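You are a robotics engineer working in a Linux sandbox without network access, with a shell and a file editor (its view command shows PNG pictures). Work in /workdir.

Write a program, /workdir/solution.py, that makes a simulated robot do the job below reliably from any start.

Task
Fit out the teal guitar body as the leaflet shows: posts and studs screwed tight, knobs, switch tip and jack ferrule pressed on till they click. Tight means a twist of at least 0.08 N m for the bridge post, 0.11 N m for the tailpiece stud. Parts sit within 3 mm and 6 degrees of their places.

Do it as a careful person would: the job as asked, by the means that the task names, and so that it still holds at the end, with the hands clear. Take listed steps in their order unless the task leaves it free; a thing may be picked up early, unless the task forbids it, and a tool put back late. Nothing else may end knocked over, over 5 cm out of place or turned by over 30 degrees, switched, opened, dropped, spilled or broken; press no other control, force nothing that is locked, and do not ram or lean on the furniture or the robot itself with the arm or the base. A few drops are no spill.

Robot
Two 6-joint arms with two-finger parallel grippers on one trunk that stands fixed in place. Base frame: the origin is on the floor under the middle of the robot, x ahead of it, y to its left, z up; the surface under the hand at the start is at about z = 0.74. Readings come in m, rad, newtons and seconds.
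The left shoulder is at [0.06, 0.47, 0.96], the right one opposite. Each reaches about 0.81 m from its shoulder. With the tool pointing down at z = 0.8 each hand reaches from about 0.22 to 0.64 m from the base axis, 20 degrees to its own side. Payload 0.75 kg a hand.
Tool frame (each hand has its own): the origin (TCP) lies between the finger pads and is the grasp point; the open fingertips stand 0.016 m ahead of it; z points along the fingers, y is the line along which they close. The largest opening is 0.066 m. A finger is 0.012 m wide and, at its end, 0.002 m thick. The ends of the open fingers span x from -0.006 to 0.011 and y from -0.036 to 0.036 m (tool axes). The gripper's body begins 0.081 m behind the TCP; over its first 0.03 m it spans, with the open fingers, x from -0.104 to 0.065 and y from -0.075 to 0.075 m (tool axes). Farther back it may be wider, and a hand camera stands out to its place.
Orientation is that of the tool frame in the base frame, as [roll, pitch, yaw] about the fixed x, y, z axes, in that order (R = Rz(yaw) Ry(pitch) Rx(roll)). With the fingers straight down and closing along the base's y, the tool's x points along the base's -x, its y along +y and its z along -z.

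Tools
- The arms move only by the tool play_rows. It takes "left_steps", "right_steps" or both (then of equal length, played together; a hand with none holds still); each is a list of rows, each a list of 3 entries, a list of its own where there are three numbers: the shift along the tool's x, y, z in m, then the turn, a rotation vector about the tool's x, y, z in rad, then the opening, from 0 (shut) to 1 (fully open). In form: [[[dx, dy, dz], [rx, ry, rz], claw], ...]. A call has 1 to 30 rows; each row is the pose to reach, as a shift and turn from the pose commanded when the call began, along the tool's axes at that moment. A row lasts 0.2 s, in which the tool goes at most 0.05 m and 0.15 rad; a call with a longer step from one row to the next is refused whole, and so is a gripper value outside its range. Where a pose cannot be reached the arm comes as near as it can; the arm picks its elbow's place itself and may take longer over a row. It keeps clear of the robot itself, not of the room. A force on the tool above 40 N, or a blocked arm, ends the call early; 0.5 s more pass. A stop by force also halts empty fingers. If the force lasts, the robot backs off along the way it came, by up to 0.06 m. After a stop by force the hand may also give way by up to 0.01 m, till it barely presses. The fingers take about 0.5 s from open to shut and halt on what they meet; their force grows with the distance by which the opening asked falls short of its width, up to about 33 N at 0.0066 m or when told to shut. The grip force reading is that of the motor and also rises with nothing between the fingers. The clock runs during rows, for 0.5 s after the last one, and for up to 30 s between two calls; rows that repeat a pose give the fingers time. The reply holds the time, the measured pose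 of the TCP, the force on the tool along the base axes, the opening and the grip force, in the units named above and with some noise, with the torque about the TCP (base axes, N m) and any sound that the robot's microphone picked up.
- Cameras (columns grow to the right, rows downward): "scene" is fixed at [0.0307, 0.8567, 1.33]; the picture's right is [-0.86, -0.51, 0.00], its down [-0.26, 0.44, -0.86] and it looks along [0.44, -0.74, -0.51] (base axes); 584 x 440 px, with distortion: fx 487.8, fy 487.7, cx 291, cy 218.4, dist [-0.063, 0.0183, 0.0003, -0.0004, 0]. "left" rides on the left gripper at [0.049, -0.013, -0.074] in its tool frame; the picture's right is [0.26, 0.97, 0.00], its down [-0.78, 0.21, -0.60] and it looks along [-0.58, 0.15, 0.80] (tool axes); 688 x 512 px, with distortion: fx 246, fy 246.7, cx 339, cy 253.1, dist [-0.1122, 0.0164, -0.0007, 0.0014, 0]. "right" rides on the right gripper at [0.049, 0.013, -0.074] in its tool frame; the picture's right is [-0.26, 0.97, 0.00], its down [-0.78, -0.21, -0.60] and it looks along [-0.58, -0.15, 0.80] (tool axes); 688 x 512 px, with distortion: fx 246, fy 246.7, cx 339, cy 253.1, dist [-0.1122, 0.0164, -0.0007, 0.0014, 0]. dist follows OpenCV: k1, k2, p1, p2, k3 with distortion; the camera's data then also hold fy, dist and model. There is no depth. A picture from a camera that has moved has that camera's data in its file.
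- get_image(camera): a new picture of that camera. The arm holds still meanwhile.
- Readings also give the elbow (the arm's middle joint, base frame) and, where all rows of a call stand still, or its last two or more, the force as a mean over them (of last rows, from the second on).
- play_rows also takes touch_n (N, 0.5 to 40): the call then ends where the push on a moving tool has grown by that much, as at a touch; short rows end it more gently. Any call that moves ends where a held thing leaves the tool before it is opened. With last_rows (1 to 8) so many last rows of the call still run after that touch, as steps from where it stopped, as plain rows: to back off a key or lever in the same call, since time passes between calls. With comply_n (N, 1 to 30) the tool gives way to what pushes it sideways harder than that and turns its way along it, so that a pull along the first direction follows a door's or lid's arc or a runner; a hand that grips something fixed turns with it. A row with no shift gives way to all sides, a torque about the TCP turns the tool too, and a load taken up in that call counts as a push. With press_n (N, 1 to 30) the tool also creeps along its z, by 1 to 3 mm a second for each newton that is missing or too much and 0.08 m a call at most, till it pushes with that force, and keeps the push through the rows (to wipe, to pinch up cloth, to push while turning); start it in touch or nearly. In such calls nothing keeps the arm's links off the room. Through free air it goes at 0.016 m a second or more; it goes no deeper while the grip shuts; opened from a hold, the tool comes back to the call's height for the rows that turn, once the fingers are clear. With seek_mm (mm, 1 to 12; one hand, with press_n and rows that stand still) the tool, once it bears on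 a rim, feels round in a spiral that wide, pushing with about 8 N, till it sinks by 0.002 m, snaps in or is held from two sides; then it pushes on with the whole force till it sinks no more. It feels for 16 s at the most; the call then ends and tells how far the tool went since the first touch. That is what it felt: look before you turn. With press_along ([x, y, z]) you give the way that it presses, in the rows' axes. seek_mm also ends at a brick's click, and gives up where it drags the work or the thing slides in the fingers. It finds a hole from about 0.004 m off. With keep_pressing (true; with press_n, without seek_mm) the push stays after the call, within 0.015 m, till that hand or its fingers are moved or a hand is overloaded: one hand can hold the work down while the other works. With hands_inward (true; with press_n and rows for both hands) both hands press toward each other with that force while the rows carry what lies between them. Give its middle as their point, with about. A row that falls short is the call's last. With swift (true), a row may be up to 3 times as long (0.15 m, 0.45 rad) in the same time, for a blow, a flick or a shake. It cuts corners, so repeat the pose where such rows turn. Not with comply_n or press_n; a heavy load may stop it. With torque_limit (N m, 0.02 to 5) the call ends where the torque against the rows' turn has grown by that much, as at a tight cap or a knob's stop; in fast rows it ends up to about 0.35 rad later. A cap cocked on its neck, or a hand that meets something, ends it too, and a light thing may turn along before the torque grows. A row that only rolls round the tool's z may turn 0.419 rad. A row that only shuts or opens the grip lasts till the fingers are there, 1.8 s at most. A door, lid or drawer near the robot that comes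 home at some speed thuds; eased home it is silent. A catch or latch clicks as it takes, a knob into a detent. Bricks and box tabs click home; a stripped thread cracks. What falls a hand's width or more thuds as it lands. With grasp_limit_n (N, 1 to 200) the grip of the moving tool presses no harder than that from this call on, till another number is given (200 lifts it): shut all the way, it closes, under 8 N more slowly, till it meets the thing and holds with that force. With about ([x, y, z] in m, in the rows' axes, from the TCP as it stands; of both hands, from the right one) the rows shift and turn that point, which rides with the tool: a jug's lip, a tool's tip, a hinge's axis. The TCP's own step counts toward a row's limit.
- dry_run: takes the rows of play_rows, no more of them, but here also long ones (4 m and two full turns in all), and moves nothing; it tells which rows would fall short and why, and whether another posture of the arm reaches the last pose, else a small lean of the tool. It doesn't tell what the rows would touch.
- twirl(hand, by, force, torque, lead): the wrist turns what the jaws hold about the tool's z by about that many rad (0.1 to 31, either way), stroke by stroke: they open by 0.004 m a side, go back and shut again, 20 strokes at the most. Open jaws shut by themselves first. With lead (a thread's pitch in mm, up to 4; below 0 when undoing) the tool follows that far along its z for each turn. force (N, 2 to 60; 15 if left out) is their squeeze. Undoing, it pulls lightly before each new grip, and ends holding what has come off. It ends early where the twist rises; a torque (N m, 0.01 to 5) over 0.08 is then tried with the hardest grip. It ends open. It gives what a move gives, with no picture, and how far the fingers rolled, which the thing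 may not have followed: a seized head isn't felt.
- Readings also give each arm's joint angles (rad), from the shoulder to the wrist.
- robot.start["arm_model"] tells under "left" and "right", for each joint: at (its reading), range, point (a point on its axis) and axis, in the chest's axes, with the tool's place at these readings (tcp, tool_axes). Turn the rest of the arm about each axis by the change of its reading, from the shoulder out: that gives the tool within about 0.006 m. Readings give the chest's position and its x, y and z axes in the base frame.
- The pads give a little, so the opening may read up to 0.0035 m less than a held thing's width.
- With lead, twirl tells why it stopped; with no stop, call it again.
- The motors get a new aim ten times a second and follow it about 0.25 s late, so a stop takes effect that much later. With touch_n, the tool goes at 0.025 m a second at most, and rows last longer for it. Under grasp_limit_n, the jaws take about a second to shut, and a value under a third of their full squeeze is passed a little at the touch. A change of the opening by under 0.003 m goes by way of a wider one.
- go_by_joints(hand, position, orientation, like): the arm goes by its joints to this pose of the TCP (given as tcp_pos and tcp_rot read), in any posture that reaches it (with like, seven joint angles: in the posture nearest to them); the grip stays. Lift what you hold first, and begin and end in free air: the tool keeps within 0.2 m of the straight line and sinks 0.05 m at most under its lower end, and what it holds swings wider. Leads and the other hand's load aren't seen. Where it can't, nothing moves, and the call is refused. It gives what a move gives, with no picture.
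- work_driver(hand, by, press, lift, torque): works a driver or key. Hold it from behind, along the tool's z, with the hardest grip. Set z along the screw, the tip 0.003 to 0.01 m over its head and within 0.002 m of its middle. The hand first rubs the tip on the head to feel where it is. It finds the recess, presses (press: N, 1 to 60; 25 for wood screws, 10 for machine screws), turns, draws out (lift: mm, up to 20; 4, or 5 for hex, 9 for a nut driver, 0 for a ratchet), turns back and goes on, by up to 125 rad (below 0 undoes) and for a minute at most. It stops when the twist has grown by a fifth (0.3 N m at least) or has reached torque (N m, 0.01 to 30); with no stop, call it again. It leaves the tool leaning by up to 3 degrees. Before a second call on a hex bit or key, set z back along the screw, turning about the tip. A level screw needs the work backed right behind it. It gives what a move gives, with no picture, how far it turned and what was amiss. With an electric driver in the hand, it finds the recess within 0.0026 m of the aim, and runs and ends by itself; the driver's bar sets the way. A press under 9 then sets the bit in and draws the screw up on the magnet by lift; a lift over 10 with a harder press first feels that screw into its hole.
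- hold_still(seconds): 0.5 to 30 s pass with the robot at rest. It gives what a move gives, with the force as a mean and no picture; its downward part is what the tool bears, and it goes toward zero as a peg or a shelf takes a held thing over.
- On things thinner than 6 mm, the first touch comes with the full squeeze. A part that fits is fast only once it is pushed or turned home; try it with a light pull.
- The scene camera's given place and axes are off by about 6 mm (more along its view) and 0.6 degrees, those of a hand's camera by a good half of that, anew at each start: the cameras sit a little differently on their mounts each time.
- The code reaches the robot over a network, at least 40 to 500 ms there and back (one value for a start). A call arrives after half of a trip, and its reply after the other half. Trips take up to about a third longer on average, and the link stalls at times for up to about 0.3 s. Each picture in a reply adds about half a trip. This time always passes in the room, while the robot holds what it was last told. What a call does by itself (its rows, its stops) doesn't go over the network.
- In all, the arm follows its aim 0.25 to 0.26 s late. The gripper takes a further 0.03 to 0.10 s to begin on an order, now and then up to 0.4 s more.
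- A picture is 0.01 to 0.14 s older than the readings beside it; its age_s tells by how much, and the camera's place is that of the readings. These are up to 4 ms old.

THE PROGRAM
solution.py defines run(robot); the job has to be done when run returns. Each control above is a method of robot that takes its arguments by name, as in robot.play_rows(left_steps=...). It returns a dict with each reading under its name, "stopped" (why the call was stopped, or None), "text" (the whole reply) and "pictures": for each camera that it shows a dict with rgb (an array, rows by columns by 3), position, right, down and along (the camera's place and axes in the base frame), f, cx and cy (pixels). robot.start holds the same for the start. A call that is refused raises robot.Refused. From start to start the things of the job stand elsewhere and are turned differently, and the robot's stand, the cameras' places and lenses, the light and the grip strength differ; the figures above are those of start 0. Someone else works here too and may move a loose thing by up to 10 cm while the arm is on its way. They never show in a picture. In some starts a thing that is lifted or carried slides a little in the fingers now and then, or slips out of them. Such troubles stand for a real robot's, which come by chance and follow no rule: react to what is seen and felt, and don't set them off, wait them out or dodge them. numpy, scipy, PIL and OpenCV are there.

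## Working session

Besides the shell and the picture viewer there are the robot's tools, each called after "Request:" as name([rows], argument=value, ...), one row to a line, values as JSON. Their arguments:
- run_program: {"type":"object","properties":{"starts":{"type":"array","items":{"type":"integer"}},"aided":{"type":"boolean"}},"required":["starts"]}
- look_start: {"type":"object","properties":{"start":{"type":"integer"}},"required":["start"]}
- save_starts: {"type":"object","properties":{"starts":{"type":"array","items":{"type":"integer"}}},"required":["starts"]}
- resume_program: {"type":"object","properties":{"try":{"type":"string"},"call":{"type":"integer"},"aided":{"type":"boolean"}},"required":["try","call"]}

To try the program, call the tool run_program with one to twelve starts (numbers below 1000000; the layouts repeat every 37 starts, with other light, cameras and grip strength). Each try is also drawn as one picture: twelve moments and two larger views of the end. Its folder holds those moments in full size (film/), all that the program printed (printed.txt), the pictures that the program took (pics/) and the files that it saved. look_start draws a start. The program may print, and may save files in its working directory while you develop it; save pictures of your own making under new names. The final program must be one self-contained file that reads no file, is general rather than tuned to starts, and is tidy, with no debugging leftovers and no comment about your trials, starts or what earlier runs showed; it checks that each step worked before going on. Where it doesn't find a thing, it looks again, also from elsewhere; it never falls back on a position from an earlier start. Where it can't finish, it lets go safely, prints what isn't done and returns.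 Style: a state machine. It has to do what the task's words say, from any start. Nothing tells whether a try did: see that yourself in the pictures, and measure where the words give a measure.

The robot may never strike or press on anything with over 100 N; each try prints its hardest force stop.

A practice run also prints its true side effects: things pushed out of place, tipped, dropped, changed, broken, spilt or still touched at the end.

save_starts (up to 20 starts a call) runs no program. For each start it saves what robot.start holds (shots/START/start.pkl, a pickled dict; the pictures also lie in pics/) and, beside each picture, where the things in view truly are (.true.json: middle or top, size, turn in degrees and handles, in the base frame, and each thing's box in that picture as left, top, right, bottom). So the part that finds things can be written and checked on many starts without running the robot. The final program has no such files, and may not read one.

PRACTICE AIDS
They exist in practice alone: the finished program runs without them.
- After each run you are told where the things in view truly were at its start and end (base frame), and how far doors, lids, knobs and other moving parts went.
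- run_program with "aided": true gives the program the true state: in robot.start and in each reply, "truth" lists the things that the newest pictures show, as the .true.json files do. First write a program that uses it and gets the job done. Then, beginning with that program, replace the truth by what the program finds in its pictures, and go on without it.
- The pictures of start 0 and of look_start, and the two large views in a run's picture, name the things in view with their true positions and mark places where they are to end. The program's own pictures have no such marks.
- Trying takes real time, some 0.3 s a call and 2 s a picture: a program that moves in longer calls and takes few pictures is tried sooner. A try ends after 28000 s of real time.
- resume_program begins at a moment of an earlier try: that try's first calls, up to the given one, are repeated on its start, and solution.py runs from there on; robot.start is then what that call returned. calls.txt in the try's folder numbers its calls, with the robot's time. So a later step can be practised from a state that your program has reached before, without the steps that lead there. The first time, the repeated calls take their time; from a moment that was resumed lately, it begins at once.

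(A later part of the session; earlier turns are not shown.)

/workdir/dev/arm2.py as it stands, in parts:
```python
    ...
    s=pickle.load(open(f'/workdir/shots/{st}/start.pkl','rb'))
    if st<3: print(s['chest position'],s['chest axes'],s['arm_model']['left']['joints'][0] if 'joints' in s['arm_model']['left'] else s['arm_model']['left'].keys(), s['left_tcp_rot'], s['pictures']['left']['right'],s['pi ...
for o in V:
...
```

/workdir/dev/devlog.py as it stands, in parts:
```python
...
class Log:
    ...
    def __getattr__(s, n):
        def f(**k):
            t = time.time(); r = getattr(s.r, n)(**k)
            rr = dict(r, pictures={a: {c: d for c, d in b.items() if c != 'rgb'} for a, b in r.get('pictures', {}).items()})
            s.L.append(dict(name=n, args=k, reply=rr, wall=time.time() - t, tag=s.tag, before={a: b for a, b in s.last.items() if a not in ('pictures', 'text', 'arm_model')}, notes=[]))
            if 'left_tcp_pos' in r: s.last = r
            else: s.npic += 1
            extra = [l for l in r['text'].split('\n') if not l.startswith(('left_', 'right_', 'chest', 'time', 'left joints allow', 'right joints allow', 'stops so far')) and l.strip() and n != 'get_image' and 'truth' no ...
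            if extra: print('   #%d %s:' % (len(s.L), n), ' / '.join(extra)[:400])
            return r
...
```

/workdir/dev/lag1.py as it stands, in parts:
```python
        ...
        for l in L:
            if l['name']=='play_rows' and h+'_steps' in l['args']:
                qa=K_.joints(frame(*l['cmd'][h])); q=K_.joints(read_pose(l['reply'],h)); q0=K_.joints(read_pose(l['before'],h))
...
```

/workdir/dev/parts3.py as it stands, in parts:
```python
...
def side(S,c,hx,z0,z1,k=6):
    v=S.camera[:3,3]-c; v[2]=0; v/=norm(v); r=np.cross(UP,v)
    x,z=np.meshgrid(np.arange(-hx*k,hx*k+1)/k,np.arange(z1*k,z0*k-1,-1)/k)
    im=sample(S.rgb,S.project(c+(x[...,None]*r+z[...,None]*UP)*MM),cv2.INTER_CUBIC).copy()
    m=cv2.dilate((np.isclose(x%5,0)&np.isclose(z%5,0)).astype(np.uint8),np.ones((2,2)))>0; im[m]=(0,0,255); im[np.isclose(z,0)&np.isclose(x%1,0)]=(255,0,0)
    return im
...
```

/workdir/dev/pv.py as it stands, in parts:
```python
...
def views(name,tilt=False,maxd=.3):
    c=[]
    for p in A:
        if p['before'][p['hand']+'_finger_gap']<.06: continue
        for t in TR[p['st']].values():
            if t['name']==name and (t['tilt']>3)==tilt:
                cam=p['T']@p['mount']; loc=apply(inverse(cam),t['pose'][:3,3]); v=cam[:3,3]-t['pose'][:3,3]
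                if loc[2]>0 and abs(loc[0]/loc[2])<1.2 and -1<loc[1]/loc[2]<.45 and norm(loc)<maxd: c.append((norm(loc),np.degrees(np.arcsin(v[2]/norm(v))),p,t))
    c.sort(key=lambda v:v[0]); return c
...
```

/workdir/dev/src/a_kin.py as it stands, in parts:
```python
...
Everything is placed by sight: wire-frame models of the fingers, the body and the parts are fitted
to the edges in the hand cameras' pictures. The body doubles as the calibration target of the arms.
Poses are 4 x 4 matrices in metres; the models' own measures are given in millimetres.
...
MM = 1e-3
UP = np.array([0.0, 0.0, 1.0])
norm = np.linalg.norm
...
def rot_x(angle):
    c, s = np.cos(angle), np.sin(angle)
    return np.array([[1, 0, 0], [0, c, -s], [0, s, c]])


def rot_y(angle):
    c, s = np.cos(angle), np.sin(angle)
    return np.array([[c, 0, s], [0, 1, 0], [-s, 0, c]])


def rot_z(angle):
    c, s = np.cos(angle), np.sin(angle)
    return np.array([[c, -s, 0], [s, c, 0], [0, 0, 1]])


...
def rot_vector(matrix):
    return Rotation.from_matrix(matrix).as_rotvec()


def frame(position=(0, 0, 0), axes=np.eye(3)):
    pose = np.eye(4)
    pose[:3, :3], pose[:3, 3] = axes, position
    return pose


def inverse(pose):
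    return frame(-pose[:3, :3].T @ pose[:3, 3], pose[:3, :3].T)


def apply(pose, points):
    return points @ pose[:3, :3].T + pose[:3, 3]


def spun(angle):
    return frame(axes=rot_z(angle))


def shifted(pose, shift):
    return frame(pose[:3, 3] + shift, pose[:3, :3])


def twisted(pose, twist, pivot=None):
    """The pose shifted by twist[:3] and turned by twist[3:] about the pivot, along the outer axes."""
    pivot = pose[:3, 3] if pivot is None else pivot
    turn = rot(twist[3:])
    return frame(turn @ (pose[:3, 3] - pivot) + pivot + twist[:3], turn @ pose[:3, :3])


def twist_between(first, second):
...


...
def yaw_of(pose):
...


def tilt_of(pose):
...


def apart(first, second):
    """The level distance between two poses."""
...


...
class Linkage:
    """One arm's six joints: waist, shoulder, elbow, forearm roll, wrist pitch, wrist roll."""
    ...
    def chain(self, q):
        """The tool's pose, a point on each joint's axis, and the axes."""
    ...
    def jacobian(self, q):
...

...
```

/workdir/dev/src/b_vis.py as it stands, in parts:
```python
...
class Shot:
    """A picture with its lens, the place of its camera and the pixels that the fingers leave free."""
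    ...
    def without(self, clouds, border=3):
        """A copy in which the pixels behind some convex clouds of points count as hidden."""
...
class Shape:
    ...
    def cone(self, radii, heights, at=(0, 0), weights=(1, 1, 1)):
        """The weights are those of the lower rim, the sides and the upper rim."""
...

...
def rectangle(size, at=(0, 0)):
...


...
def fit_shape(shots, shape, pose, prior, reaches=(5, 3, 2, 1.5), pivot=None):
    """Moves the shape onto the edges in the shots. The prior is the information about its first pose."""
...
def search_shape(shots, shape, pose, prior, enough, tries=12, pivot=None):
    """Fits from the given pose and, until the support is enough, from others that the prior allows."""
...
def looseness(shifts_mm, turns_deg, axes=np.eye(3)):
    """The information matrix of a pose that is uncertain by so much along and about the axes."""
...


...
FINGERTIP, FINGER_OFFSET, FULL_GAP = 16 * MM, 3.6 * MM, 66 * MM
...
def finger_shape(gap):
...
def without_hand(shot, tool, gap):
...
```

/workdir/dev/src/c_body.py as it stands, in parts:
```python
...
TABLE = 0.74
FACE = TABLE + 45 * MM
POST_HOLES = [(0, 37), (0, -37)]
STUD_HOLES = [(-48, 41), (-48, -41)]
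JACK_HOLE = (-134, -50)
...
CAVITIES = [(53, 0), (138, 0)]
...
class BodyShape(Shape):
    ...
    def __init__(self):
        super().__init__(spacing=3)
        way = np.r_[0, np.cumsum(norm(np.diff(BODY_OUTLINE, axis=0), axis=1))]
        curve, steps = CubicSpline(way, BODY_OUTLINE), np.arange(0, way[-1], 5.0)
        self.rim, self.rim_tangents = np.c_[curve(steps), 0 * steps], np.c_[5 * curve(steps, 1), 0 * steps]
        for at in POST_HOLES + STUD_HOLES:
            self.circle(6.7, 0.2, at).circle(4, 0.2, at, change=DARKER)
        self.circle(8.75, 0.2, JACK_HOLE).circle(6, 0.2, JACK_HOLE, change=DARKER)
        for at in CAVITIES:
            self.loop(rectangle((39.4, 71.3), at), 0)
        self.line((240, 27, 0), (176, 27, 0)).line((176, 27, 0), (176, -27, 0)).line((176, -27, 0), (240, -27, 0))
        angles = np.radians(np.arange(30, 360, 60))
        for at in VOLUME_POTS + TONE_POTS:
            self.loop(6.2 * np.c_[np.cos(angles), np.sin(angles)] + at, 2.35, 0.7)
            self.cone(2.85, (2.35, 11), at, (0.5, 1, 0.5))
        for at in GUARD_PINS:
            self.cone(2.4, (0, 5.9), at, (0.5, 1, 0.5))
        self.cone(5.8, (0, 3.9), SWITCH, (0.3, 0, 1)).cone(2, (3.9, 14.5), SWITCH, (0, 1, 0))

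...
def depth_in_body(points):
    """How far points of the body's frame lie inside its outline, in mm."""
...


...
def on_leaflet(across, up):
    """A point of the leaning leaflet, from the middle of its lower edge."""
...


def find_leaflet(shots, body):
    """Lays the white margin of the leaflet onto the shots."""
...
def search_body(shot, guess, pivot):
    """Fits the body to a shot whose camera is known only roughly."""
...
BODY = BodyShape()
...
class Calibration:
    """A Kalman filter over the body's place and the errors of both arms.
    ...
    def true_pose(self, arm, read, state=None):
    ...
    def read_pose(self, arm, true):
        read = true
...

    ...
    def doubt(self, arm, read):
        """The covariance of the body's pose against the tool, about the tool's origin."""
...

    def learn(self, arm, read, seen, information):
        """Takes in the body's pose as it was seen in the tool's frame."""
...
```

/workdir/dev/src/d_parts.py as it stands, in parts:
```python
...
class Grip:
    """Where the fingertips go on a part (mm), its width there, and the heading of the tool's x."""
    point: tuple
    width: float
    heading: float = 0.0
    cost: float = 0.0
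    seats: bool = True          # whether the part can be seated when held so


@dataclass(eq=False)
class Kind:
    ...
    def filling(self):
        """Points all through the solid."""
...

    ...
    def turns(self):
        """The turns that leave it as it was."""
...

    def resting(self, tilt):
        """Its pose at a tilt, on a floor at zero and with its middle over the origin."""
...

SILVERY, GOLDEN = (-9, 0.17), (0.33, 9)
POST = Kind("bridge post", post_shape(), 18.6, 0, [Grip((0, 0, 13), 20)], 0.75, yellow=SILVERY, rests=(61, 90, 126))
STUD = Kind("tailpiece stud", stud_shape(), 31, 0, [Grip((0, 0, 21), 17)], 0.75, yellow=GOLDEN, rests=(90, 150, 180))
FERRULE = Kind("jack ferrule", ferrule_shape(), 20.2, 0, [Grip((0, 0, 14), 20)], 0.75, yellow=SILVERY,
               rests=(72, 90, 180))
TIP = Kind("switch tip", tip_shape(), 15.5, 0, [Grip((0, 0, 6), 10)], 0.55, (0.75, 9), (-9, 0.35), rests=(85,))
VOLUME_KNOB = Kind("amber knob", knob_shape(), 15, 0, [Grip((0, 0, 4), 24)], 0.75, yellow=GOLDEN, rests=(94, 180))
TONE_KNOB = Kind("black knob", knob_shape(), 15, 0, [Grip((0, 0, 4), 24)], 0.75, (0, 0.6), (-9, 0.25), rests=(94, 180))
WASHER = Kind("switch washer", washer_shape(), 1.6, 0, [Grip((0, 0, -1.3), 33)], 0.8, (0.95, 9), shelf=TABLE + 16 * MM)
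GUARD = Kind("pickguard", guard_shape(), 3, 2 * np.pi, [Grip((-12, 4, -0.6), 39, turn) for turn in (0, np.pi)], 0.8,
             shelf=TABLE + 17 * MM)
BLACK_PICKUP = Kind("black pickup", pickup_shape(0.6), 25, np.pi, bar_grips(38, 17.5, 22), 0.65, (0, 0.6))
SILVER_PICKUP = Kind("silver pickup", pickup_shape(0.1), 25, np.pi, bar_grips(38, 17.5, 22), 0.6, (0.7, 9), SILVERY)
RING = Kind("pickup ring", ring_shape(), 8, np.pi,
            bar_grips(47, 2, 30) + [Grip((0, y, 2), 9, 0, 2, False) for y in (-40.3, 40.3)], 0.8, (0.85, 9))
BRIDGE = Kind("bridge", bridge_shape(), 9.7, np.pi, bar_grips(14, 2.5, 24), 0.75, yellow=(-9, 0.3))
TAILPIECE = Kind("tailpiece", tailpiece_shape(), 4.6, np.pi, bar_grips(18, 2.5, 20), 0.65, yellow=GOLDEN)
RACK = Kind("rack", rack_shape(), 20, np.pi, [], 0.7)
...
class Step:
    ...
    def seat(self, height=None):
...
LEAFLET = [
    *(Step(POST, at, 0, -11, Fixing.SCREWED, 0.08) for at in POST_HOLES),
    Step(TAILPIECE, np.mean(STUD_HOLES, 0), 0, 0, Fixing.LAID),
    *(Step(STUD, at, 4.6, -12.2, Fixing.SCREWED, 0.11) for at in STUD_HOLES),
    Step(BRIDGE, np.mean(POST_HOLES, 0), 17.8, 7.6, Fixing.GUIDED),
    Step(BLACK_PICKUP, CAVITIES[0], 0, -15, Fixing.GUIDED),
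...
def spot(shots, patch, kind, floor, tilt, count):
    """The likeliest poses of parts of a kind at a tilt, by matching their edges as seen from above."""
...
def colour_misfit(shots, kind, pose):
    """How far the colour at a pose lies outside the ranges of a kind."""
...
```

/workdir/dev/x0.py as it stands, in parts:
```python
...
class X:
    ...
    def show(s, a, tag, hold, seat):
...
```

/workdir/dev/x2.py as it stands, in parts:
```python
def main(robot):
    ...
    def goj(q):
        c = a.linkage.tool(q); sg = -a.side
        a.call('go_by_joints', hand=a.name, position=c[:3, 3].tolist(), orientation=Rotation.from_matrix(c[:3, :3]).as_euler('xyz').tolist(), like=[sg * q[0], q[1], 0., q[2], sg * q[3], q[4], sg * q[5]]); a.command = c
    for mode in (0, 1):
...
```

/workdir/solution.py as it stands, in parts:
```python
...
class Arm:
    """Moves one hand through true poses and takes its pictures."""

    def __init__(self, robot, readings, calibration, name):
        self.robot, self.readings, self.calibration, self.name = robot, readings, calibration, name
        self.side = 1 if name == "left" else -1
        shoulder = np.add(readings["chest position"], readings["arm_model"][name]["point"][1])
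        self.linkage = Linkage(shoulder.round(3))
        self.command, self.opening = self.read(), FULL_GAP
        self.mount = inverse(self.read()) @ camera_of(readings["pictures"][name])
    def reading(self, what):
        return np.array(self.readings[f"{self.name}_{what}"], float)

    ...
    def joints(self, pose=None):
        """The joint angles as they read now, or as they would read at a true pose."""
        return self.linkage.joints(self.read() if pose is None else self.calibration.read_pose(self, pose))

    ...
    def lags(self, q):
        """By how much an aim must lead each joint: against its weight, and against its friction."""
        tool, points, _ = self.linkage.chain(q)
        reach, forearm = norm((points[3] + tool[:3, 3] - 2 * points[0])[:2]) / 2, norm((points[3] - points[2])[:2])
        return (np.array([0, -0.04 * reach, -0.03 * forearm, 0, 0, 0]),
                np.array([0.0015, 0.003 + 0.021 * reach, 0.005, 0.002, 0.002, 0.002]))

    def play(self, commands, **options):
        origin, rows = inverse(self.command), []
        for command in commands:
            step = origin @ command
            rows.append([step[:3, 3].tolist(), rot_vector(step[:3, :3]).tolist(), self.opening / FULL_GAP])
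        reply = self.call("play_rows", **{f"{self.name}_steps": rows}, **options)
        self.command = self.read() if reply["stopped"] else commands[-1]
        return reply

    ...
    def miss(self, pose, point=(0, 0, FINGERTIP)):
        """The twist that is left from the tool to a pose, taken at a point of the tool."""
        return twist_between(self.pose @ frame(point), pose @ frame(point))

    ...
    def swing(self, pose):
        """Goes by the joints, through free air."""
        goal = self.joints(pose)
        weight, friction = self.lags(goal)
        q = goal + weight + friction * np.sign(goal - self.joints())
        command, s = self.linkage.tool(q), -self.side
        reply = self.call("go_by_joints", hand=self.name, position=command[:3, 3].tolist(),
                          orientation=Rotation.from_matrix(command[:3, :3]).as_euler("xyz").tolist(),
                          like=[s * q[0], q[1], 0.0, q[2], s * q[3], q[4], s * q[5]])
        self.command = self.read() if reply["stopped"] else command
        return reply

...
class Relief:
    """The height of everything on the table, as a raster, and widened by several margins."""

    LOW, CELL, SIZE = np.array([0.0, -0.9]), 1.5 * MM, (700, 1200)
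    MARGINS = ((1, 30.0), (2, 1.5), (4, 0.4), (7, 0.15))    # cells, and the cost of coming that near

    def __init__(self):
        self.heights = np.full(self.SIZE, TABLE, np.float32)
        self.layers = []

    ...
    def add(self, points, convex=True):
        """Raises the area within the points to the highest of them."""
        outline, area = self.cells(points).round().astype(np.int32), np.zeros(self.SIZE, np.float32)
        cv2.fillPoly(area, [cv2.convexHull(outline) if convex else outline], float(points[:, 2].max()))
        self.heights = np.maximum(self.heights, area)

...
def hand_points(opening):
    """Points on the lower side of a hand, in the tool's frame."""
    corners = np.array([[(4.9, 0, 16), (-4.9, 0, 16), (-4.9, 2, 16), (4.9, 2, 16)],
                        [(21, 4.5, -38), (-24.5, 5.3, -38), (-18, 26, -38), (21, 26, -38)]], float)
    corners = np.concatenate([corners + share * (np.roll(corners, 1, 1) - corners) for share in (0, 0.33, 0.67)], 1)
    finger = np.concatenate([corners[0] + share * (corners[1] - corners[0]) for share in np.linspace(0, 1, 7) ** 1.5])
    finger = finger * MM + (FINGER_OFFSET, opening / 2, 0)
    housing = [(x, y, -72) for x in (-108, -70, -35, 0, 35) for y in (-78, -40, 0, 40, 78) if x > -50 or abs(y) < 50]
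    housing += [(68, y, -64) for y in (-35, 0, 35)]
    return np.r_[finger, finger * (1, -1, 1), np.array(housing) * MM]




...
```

```bash
cd /workdir/dev; sed -i 's/0.75, (0, 0.6), (-9, 0.25), rests=(94, 180))/0.75, (0, 0.8), (-9, 0.25), rests=(94, 180))/' src/d_parts.py
cat > src/e_arm.py <<'E'
# ---------------------------------------------------------------- the arms

DOWN = np.diag([-1.0, 1, -1])
PAD_END = np.array([FINGER_OFFSET, 0, FINGERTIP])


class Arm:
    """Moves one hand through true poses and takes its pictures."""

    STIFFNESS = np.array([600, 290, 280, 250, 110, 35.0])
    CLOSE_ENOUGH = np.array([0.5, 1.5, 1.5, 1, 1, 2]) * 1e-3
    LONGEST = 0.6

    def __init__(self, robot, readings, calibration, name):
        self.robot, self.readings, self.calibration, self.name = robot, readings, calibration, name
        self.side = 1 if name == "left" else -1
        shoulder = np.add(readings["chest position"], readings["arm_model"][name]["point"][1])
        self.linkage = Linkage(shoulder.round(3))
        self.command, self.opening = self.read(), FULL_GAP
        self.mount = inverse(self.read()) @ camera_of(readings["pictures"][name])

    def reading(self, what):
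        return np.array(self.readings[f"{self.name}_{what}"], float)

    def read(self):
        return frame(self.reading("tcp_pos"), Rotation.from_euler("xyz", self.reading("tcp_rot")).as_matrix())

    @property
    def pose(self):
        return self.calibration.true_pose(self, self.read())

    @property
    def gap(self):
        return float(self.reading("finger_gap"))

    def joints(self, pose=None):
        """The joint angles as they read now, or as they would read at a true pose."""
        if pose is None:
            return self.linkage.joints(self.read())
        wrist = self.linkage.wrist(pose)
        pose = shifted(pose, wrist * (1, 1, 0) * min(0, self.LONGEST / norm(wrist) - 1))
        return self.linkage.joints(self.calibration.read_pose(self, pose))

    def strain(self, poses):
        """How awkward poses are for the arm; infinite where they are out of its range."""
        q, stretch = self.linkage.joints(poses), self.linkage.stretch(poses)
        shares = np.maximum(0, [(stretch - 0.57) / 0.026, (0.24 - stretch) / 0.08, (abs(q[..., 3]) - 1.2) / 1.2,
                                (0.6 - q[..., 4]) / 0.3, (q[..., 4] - 1.85) / 0.22, (abs(q[..., 5]) - 2.3) / 0.58])
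        return np.where(shares.max(0) < 1, (shares ** 2).sum(0) + 0.1 * abs(q[..., 5]), np.inf)

    def over(self, point, yaw=None, lean=0.0):
        """The pose that points down at a point, leaning away from the shoulder."""
        x, y, _ = point - self.linkage.shoulder
        outward, yaw = np.arctan2(y, x), -0.26 * self.side if yaw is None else yaw
        return frame(point, rot_z(outward) @ rot_y(-lean) @ rot_z(yaw - outward) @ DOWN)

    def call(self, control, **arguments):
        reply = getattr(self.robot, control)(**arguments)
        self.readings.update(reply)
        return reply

    def picture(self):
        return Shot(self.robot.get_image(camera=self.name)["pictures"][self.name])

    def look(self):
        shot, pose = self.picture(), self.pose
        shot.camera = pose @ self.mount
        return without_hand(shot, pose, self.gap)

    def find_mount(self):
        """Finds the camera's place on the hand from the outline of the open fingers."""
        shot = self.picture()
        shot.camera = self.mount
        fit = fit_shape([shot], finger_shape(self.gap), np.eye(4), looseness(5, 0.22),
                        (30, 20, 12, 7, 4, 2, 1.5), self.mount[:3, 3])
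        if fit.support > 0.85:
            self.mount = inverse(fit.pose) @ self.mount
        return fit.support > 0.85

    def lags(self, q):
        """By how much an aim must lead each joint: against its weight, and against its friction."""
        tool, points, _ = self.linkage.chain(q)
        reach, forearm = norm((points[3] + tool[:3, 3] - 2 * points[0])[:2]) / 2, norm((points[3] - points[2])[:2])
        return (np.array([0, -0.04 * reach, -0.03 * forearm, 0, 0, 0]),
                np.array([0.0015, 0.003 + 0.021 * reach, 0.005, 0.002, 0.002, 0.002]))

    def aim(self, pose, push=0.0, sinking=1):
        """The command with which the hand sinks (or rises) to a pose and bears down there with a force."""
        q = self.joints(pose)
        weight, friction = self.lags(q)
        give = push * self.linkage.jacobian(q)[2] / self.STIFFNESS
        return self.linkage.tool(q + weight + sinking * friction * np.eye(6)[1] - give)

    def play(self, commands, **options):
        """Leads the command through the given ones; tells whether it got to the end."""
        for first in range(0, len(commands), 30):
            steps = [inverse(self.command) @ command for command in commands[first:first + 30]]
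            rows = [[step[:3, 3].tolist(), rot_vector(step[:3, :3]).tolist(), self.opening / FULL_GAP] for step in steps]
            if self.call("play_rows", **{f"{self.name}_steps": rows}, **options)["stopped"]:
                self.command = self.read()
                return False
            self.command = commands[first + len(steps) - 1]
        return True

    def slide(self, *commands, step=30 * MM, **options):
        """Leads the command along straight lines."""
        rows = []
        for start, end in zip((self.command, *commands), commands):
            twist = twist_between(start, end)
            count = int(max(norm(twist[:3]) / step, norm(twist[3:]) / 0.145)) + 1
            rows += [twisted(start, twist * k / count) for k in range(1, count)] + [end]
        return self.play(rows, **options)

    def nudge(self, pose):
        """Goes straight to a near pose, aiming past it by what the joints will lag."""
        goal, now, aimed = self.joints(pose), self.joints(), self.linkage.joints(self.command)
        (weight, friction), way = self.lags(goal), goal - now
        lead = np.maximum(np.sign(way) * (aimed - now - self.lags(now)[0]), 0.7 * friction)
        far = np.clip(abs(way) / 0.05, 0, 1)
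        lead = np.sign(way) * ((1 - far) * np.minimum(lead, friction + 0.015) + far * friction)
        aim = np.where(abs(way) > self.CLOSE_ENOUGH, goal + weight + lead, aimed)
        return self.slide(self.linkage.tool(aim), step=8 * MM)

    def miss(self, pose, point=PAD_END):
        """The twist that is left from the tool to a pose, taken at a point of the tool."""
        return twist_between(self.pose @ frame(point), pose @ frame(point))

    def settle(self, pose, level, height, tries=5):
        for _ in range(tries):
            miss = self.miss(pose)
            if norm(miss[:2]) < level and abs(miss[2]) < height or not self.nudge(pose):
                break

    def rise(self, by, step=12 * MM):
        return self.slide(self.aim(shifted(self.pose, UP * by), sinking=-1), step=step)

    def swing(self, pose):
        """Goes by the joints, through free air."""
        goal = self.joints(pose)
        weight, friction = self.lags(goal)
        q = goal + weight + friction * np.sign(goal - self.joints())
        command, s = self.linkage.tool(q), -self.side
        reply = self.call("go_by_joints", hand=self.name, position=command[:3, 3].tolist(),
                          orientation=Rotation.from_matrix(command[:3, :3]).as_euler("xyz").tolist(),
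                          like=[s * q[0], q[1], 0.0, q[2], s * q[3], q[4], s * q[5]])
        self.command = self.read() if reply["stopped"] else command

    def grip(self, opening, **options):
        self.opening = float(np.clip(opening, 0, FULL_GAP))
        return self.play([self.command], **options)

    def travel(self, goal, relief, points, margin):
        """Goes up, across and down to a pose, so that the tool's points clear the relief by a margin."""
        start, shares = self.pose, np.linspace(0, 1, 81)
        first, last = self.linkage.joints(start), self.linkage.joints(goal)
        path = np.array([self.linkage.tool(first + share * (last - first)) for share in shares])
        path[:, :3, 3] = start[:3, 3] + shares[:, None] * (goal - start)[:3, 3]
        turn = max(norm(twist_between(a, b)[3:]) for a, b in zip(path, path[1:]))
        stride = int(np.clip(min(0.135 / (turn + 1e-6), 80 * 36 * MM / (norm((goal - start)[:3, 3]) + 1e-6)), 1, 80))
        path[:, 2, 3] += np.maximum(0, relief.overlap(points, path) + margin)
        path[:, 2, 3] = maximum_filter1d(path[:, 2, 3], 4 * stride + 1)
        rising = [self.aim(path[0], sinking=-1)] * (2 if path[0, 2, 3] > start[2, 3] + 5 * MM else 0)
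        across = [self.aim(pose, sinking=0) for pose in path[::-stride][::-1]]
        sinking = [self.aim(shifted(goal, UP * height)) for height in np.array([60, 35, 18, 7, 0]) * MM
                   if height <= path[-1, 2, 3] - goal[2, 3] + 1e-6]
        return self.slide(*rising, *across, across[-1], *sinking, step=45 * MM)


def camera_of(picture):
    left, _, right = np.linalg.svd(np.array([picture["right"], picture["down"], picture["along"]], float).T)
    return frame(picture["position"], left @ right)


# ---------------------------------------------------------------- room for the hands

class Relief:
    """The height of everything on the table, as a raster, and widened by several margins."""

    LOW, CELL, SIZE = np.array([0.0, -0.9]), 1.5 * MM, (700, 1200)
    MARGINS = {1: 30.0, 2: 1.5, 4: 0.4, 7: 0.15}    # cells, and the cost of coming that near

    def __init__(self):
        self.heights = np.full(self.SIZE, TABLE, np.float32)

    def cells(self, points):
        return np.clip(((points[..., :2] - self.LOW) / self.CELL).round().astype(np.int32), 0, np.subtract(self.SIZE, 1))

    def add(self, points, convex=True):
        """Raises the area within the points to the highest of them."""
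        cells = self.cells(points)
        (top, left), (bottom, right) = cells.min(0), cells.max(0) + 1
        outline = np.ascontiguousarray((cells - (top, left))[:, ::-1], np.int32)
        area = np.zeros((bottom - top, right - left), np.float32)
        cv2.fillPoly(area, [cv2.convexHull(outline) if convex else outline], float(points[:, 2].max()))
        self.heights[top:bottom, left:right] = np.maximum(self.heights[top:bottom, left:right], area)

    @cached_property
    def layers(self):
        discs = [cv2.getStructuringElement(cv2.MORPH_ELLIPSE, (2 * n + 1, 2 * n + 1)) for n in self.MARGINS]
        return np.dstack([cv2.dilate(self.heights, disc) for disc in discs])

    def depths(self, points, poses):
        """For each pose and margin, how deep the deepest of the points lies."""
        placed = points @ np.swapaxes(poses[:, :3, :3], 1, 2) + poses[:, None, :3, 3]
        cells = self.cells(placed)
        return (self.layers[cells[..., 0], cells[..., 1]] - placed[..., 2:].astype(np.float32)).max(1)

    def overlap(self, points, poses):
        return self.depths(points, poses)[:, -1]

    def cost(self, points, poses):
        """The fingertips may just reach the floor; anything deeper counts."""
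        return np.clip(self.depths(points, poses) / MM - 2, 0, 1) @ list(self.MARGINS.values())


def hand_points(opening):
    """Points on the lower side of a hand, in the tool's frame."""
    corners = np.array([[(4.9, 0, 16), (-4.9, 0, 16), (-4.9, 2, 16), (4.9, 2, 16)],
                        [(21, 4.5, -38), (-24.5, 5.3, -38), (-18, 26, -38), (21, 26, -38)]], float)
    corners = np.concatenate([corners, (corners + np.roll(corners, 1, 1)) / 2], 1)
    finger = np.concatenate([corners[0] + share * (corners[1] - corners[0]) for share in np.linspace(0, 1, 7) ** 1.5])
    finger = finger * MM + (FINGER_OFFSET, opening / 2, 0)
    housing = [(x, y, -72) for x in (-108, -70, -35, 0, 35) for y in (-78, -40, 0, 40, 78) if x > -50 or abs(y) < 50]
    housing += [(68, y, -64) for y in (-35, 0, 35)]
    return np.r_[finger, finger * (1, -1, 1), np.array(housing) * MM]


E
cat > src/f_bench.py <<'E'
# ---------------------------------------------------------------- what is known of the bench

@dataclass(eq=False)
class Part:
    kind: Kind
    pose: np.ndarray
    step: Step = None       # set once the part is home

    @property
    def middle(self):
        return apply(self.pose, self.kind.middle)

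    def solids(self):
        return list(self.kind.shape.solids(self.pose))


def tidied(kind, pose):
    """An almost upright pose made level; a lying round part turned so that its y is level."""
    if tilt_of(pose) < 0.1:
        return frame(apply(pose, kind.middle) - kind.middle, rot_z(yaw_of(pose)))
    if kind.period:
        return pose
    return frame(pose[:3, 3], rot_z(np.arctan2(pose[1, 2], pose[0, 2])) @ rot_y(tilt_of(pose)))


class Bench:
    """The body, the parts and the fixtures, as the cameras have found them."""

    SIDES = {"left": (GUARD, WASHER, VOLUME_KNOB, TONE_KNOB, FERRULE, TIP),
             "right": (RACK, RING, BRIDGE, TAILPIECE, BLACK_PICKUP, SILVER_PICKUP, POST, STUD)}

    def __init__(self, robot):
        self.readings = dict(robot.start)
        self.calibration = Calibration(frame((0.47, 0.08, FACE), rot_z(-np.pi / 2)))
        self.arms = [Arm(robot, self.readings, self.calibration, name) for name in self.SIDES]
        self.parts, self.decoys = [], []
        self.fixtures = []      # convex clouds of points

    @property
    def body(self):
        return self.calibration.body()

    def missing(self, kind):
        return max(1, sum(step.kind is kind for step in LEAFLET)) - sum(part.kind is kind for part in self.parts)

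    def floors(self, points):
        """The height of the table or of the body's face under some points."""
        return np.where(depth_in_body(apply(inverse(self.body), points)) > 0, FACE, TABLE)

    def solids(self, but=None):
        return [solid for part in self.parts if part is not but for solid in part.solids()]

    def relief(self, but=None):
        relief = Relief()
        relief.add(apply(self.body, BODY.rim * MM), convex=False)
        for solid in [*BODY.solids(self.body), *self.fixtures, *self.solids(but)]:
            relief.add(solid)
        return relief

    def add_leaflet(self, shots):
        stand = find_leaflet(shots, self.body)
        for up in range(0, 300, 15):
            corners = np.array([on_leaflet(across, up) + (x * MM, 0, 22 * MM)
                                for across in (-218, 218) for x in (-6, 160 - up / 2)])
            self.fixtures.append(apply(stand, corners))

    def find_body(self, arm):
        """Finds the body with an arm whose errors are not known yet."""
        fit = search_body(arm.look(), self.body, arm.pose[:3, 3])
        if fit.support > 0.7:
            self.calibration.learn(arm, arm.read(), inverse(arm.pose) @ fit.pose, fit.information)
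        return fit.support > 0.7

    def look(self, arm, reaches=(4, 2.5, 1.5, 1.5)):
        """Takes a shot, and improves the calibration by what it shows of the body."""
        shot, tool = arm.look(), arm.pose
        clear = shot.without([solid for solid in self.solids() if solid[:, 2].max() > FACE])
        prior = np.linalg.inv(25 * self.calibration.doubt(arm, arm.read()))
        fit = fit_shape([clear], BODY, self.body, prior, reaches, tool[:3, 3])
        if fit.support > 0.65 and fit.length > 200:
            self.calibration.learn(arm, arm.read(), inverse(tool) @ fit.pose, fit.information)
            shot.camera = arm.pose @ arm.mount
        return shot

    def sightings(self, shots, patch, kind, floor, tilt):
        """Parts that the shots seem to show on a floor, each with its merit."""
        prior = looseness((3, 3, 1.5), 8) if tilt else looseness((3, 3, 1), (0.3, 0.3, 3))
        for guess in spot(shots, patch, kind, floor, np.radians(tilt), 10 if kind is TIP else 4):
            fit = fit_shape(shots, kind.shape, guess, prior, (3, 2, 1.5), apply(guess, kind.middle))
            part = Part(kind, tidied(kind, fit.pose))
            known = any(decoy.kind is kind and apart(decoy.pose, part.pose) < 5 * MM
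                        and decoy.pose[:3, 2] @ part.pose[:3, 2] > 0.9 for decoy in self.decoys)
            if not known and (self.floors(part.middle[None])[0] == FACE) == (floor == FACE):
                yield fit.support / kind.support - 2 * colour_misfit(shots, kind, fit.pose) - 0.1 * bool(tilt), part

    def search(self, shots, patch, kind, floors):
        """Adds the missing parts of a kind that the shots show."""
        shots = [shot.without([*BODY.solids(self.body), *self.fixtures, *self.solids()], 1) for shot in shots]
        sightings, found = [], []
        for tilt, floor in product((0, *kind.rests), floors):
            sightings += self.sightings(shots, patch, kind, floor, tilt)
            found = []
            for merit, part in sorted(sightings, key=lambda sighting: -sighting[0]):
                if merit > 0.65 and all(norm(part.middle - other.middle) > 22 * MM for _, other in found):
                    found.append((merit, part))
            found = found[:self.missing(kind)]
            if len(found) == self.missing(kind) and all(merit > 0.9 for merit, _ in found):
                break
        self.parts += [part for _, part in found]

    def confirm(self, shot, part):
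        """Corrects a loose part's pose by a close shot; tells whether it is there."""
        kind, lying = part.kind, tilt_of(part.pose) > 0.1
        prior = looseness((2.5, 2.5, 1), 5 if lying else (0.3, 0.3, 2))
        fit = search_shape([shot], kind.shape, part.pose, prior, 0.9 * kind.support, pivot=part.middle)
        if fit.support > 0.62 * kind.support:
            part.pose = tidied(kind, fit.pose)
        return fit.support > 0.62 * kind.support


E
cat > src/g_plan.py <<'E'
# ---------------------------------------------------------------- the way of a part to its seat

SPARE = 11 * MM     # by how much the fingers open beyond a part's width


@dataclass
class Grasp:
    tool: np.ndarray    # the tool's pose in the part's frame
    width: float
    cost: float
    seats: bool


def grasp_on(kind, grip, pitch, roll=0.0, skew=0.0):
    """The tool leans about the line on which it closes by the pitch, and across it by the roll."""
    axes = rot_z(grip.heading + skew) @ rot_x(roll) @ rot_y(pitch) @ DOWN
    along_pad = FINGER_OFFSET - (kind.height < 4 * MM) * np.clip(20 * axes[2, 0], -3, 3) * MM
    tool = frame((np.array(grip.point) + 3 * UP) * MM, axes) @ frame((-along_pad * (not grip.spins), 0, 3 * MM - FINGERTIP))
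    half = (grip.width * MM + SPARE) / 2
    lowest = apply(tool, PAD_END + list(product((-4.9 * MM, 4.9 * MM), (-half, half), [0])))[:, 2].min()
    floor = min(grip.point[2], 3) if roll else grip.point[2]
    tool = shifted(tool, UP * (floor * MM - lowest))
    bite = kind.height - apply(tool, PAD_END)[2] - abs(np.sin(roll)) * grip.width * MM / 2
    cost = grip.cost + 1.5 * bool(roll or skew) + 12 * (roll ** 2 + skew ** 2) + (np.inf if roll and bite < 3 * MM else 0)
    return Grasp(tool, grip.width * MM, cost, grip.seats and not (roll or skew))


def grasps_on(kind):
    pitches = np.radians(np.arange(-88, 89, 4) if kind.rests else np.arange(-48, 49, 4))
    slants = np.radians([0, -11, 11, -22, 22] if kind.period == np.pi else [0])
    grasps = [grasp_on(kind, *choice) for choice in product(kind.grips, pitches, slants, slants)]
    return [grasp for grasp in grasps if grasp.cost < np.inf]


class Route:
    """The places where a part can be set down and taken anew, each with the cost of going on from there."""

    REGRASP, HOPELESS = 4.0, 25.0

    def __init__(self, bench, part, step):
        self.bench, self.kind, self.relief = bench, part.kind, bench.relief(but=part)
        grasps = grasps_on(part.kind)
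        taking = self.costs(part.pose, grasps) + [grasp.cost for grasp in grasps]
        handy = set(np.argsort(taking.min(0))[:70]) | {n for n, grasp in enumerate(grasps) if grasp.seats}
        self.grasps, self.taking = [grasps[n] for n in sorted(handy)], taking[:, sorted(handy)]
        self.places = [bench.body @ step.seat(), *self.stages(part)]
        self.leaving = np.array([self.costs(place, self.grasps) for place in self.places])
        self.leaving[0] += [0 if grasp.seats else np.inf for grasp in self.grasps]
        self.onward = np.r_[0, np.full(len(self.places) - 1, np.inf)]
        retaking = self.leaving[1:] + [grasp.cost for grasp in self.grasps] + self.REGRASP
        for _ in range(3):
            self.onward[1:] = (retaking + self.remainder()).min((1, 2))

    def remainder(self):
        """For each arm and grasp, the cost of the best way on."""
        return (self.leaving + self.onward[:, None, None]).min(0)

    def stages(self, part):
        """Free level places in the middle, where both hands reach, and on the part's own side."""
        body, kind = self.bench.body, self.kind
        spots = np.array([(body[0, 3] + x, y, 0) for x in np.arange(-0.17, 0.1, 0.008) for y in np.arange(-0.44, 0.44, 0.008)])
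        spots[:, 2] = self.bench.floors(spots)
        rough = self.bench.relief(but=part)
        for hollow in BODY.hollows:
            rough.add(apply(body, hollow) + 2 * MM * UP)
        rests = [spun(yaw) for yaw in np.arange(0, kind.period or 0.1, np.pi / 6)]
        if tilt_of(part.pose) > 0.5 and kind.rests:
            lying = kind.resting(np.radians(min(kind.rests, key=lambda tilt: abs(tilt - 75))))
            rests += [spun(yaw) @ lying for yaw in np.arange(8) * np.pi / 4]
        for rest in rests:
            poses = np.tile(rest, (len(spots), 1, 1))
            poses[:, :3, 3] += spots
            footprint = np.r_[kind.filling[:60], np.concatenate(list(kind.shape.solids(np.eye(4))))]
            footprint = apply(inverse(rest), apply(rest, footprint) * (1, 1, 0))
            poses = poses[rough.depths(footprint, poses)[:, 2] < 0.7 * MM]
            for anchor, count in (((0.37, 0), 3), ((0.42, 0.3 * np.sign(part.pose[1, 3])), 2)):
                near = poses[np.argsort(norm((poses[:, :2, 3] - anchor) * (0.6, 1), axis=1))]
                for _ in range(count if kind.period else 2 * count):
                    yield from near[:1]
                    near = near[norm(near[:, :2, 3] - near[:1, :2, 3], axis=1) > 30 * MM]

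    def ease(self, arm, tools, opening):
        """The cost of each of an array of tool poses."""
        costs = arm.strain(tools) + 6 * np.arccos(np.clip(-tools[..., 2, 2], -1, 1)) ** 2
        if not self.kind.period:
            costs[abs(tools[..., 2, 1]) > 0.2] = np.inf
        fine = costs < self.HOPELESS
        if fine.any():
            costs[fine] += self.relief.cost(hand_points(opening), tools[fine])
        return costs

    def costs(self, pose, grasps):
        """For each arm and grasp, the cost of holding the part at a pose."""
        tools = pose @ self.kind.turns[:, None] @ np.array([grasp.tool for grasp in grasps])
        widths, costs = np.array([grasp.width for grasp in grasps]), np.zeros((2, len(grasps)))
        for (n, arm), width in product(enumerate(self.bench.arms), set(widths)):
            costs[n, widths == width] = self.ease(arm, tools[:, widths == width], width + SPARE).min(0)
        return costs

    def best_turn(self, arm, pose, tool, opening):
        """The cost of the easiest among the part's equal poses, and the turn to it."""
        costs = self.ease(arm, pose @ self.kind.turns @ tool, opening)
        return costs.min(), self.kind.turns[costs.argmin()]

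    def first_grasp(self):
        """The arm and the grasp to begin with, and the cost of the whole way."""
        costs = self.taking + self.remainder()
        arm, grasp = np.unravel_index(costs.argmin(), costs.shape)
        return self.bench.arms[arm], self.grasps[grasp], costs.min()

    def destination(self, arm, hold, seats):
        """The number of the best place for the part as it is held, and its turn there."""
        options = [self.best_turn(arm, place, inverse(hold), arm.gap + SPARE) for place in self.places]
        costs = np.array([cost for cost, _ in options]) + self.onward
        best = costs[1:].argmin() + 1
        if seats and costs[0] <= costs[best] + 1:
            best = 0
        return best, options[best][1]


E
python3 - <<'E'
s=open('src/d_parts.py').read()
s=s.replace('''    seats: bool = True          # whether the part can be seated when held so
''','''    seats: bool = True          # whether the part can be seated when held so
    spins: bool = False         # whether it is held on the wrist's axis instead of amid the pads
''')
s=s.replace('''SILVERY, GOLDEN =''','''def screw_grips(width, z, z_turning):
    return [Grip((0, 0, z), width, seats=False), Grip((0, 0, z_turning), width, cost=0.5, spins=True)]


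SILVERY, GOLDEN =''')
s=s.replace("[Grip((0, 0, 13), 20)], 0.75, yellow=SILVERY, rests=(61","screw_grips(20, 12.5, 13), 0.75, yellow=SILVERY,\n            rests=(61")
s=s.replace("[Grip((0, 0, 21), 17)], 0.75, yellow=GOLDEN, rests","screw_grips(17, 20, 25.5), 0.75, yellow=GOLDEN,\n            rests")
open('src/d_parts.py','w').write(s)
s=open('src/c_body.py').read()
s=s.replace('''        self.cone(5.8, (0, 3.9)''','''        squares = ([rectangle((40, 72), at) for at in CAVITIES] + [rectangle((72, 54), (212, 0))]
                   + [rectangle((14, 14), at) for at in POST_HOLES + STUD_HOLES + [JACK_HOLE]]
                   + [rectangle((6, 6), at) for at in self.rim[:, :2]])
        self.hollows = [np.c_[square, np.zeros(4)] * MM for square in squares]
        self.cone(5.8, (0, 3.9)''')
open('src/c_body.py','w').write(s)
E
```

```text
(no output)
```

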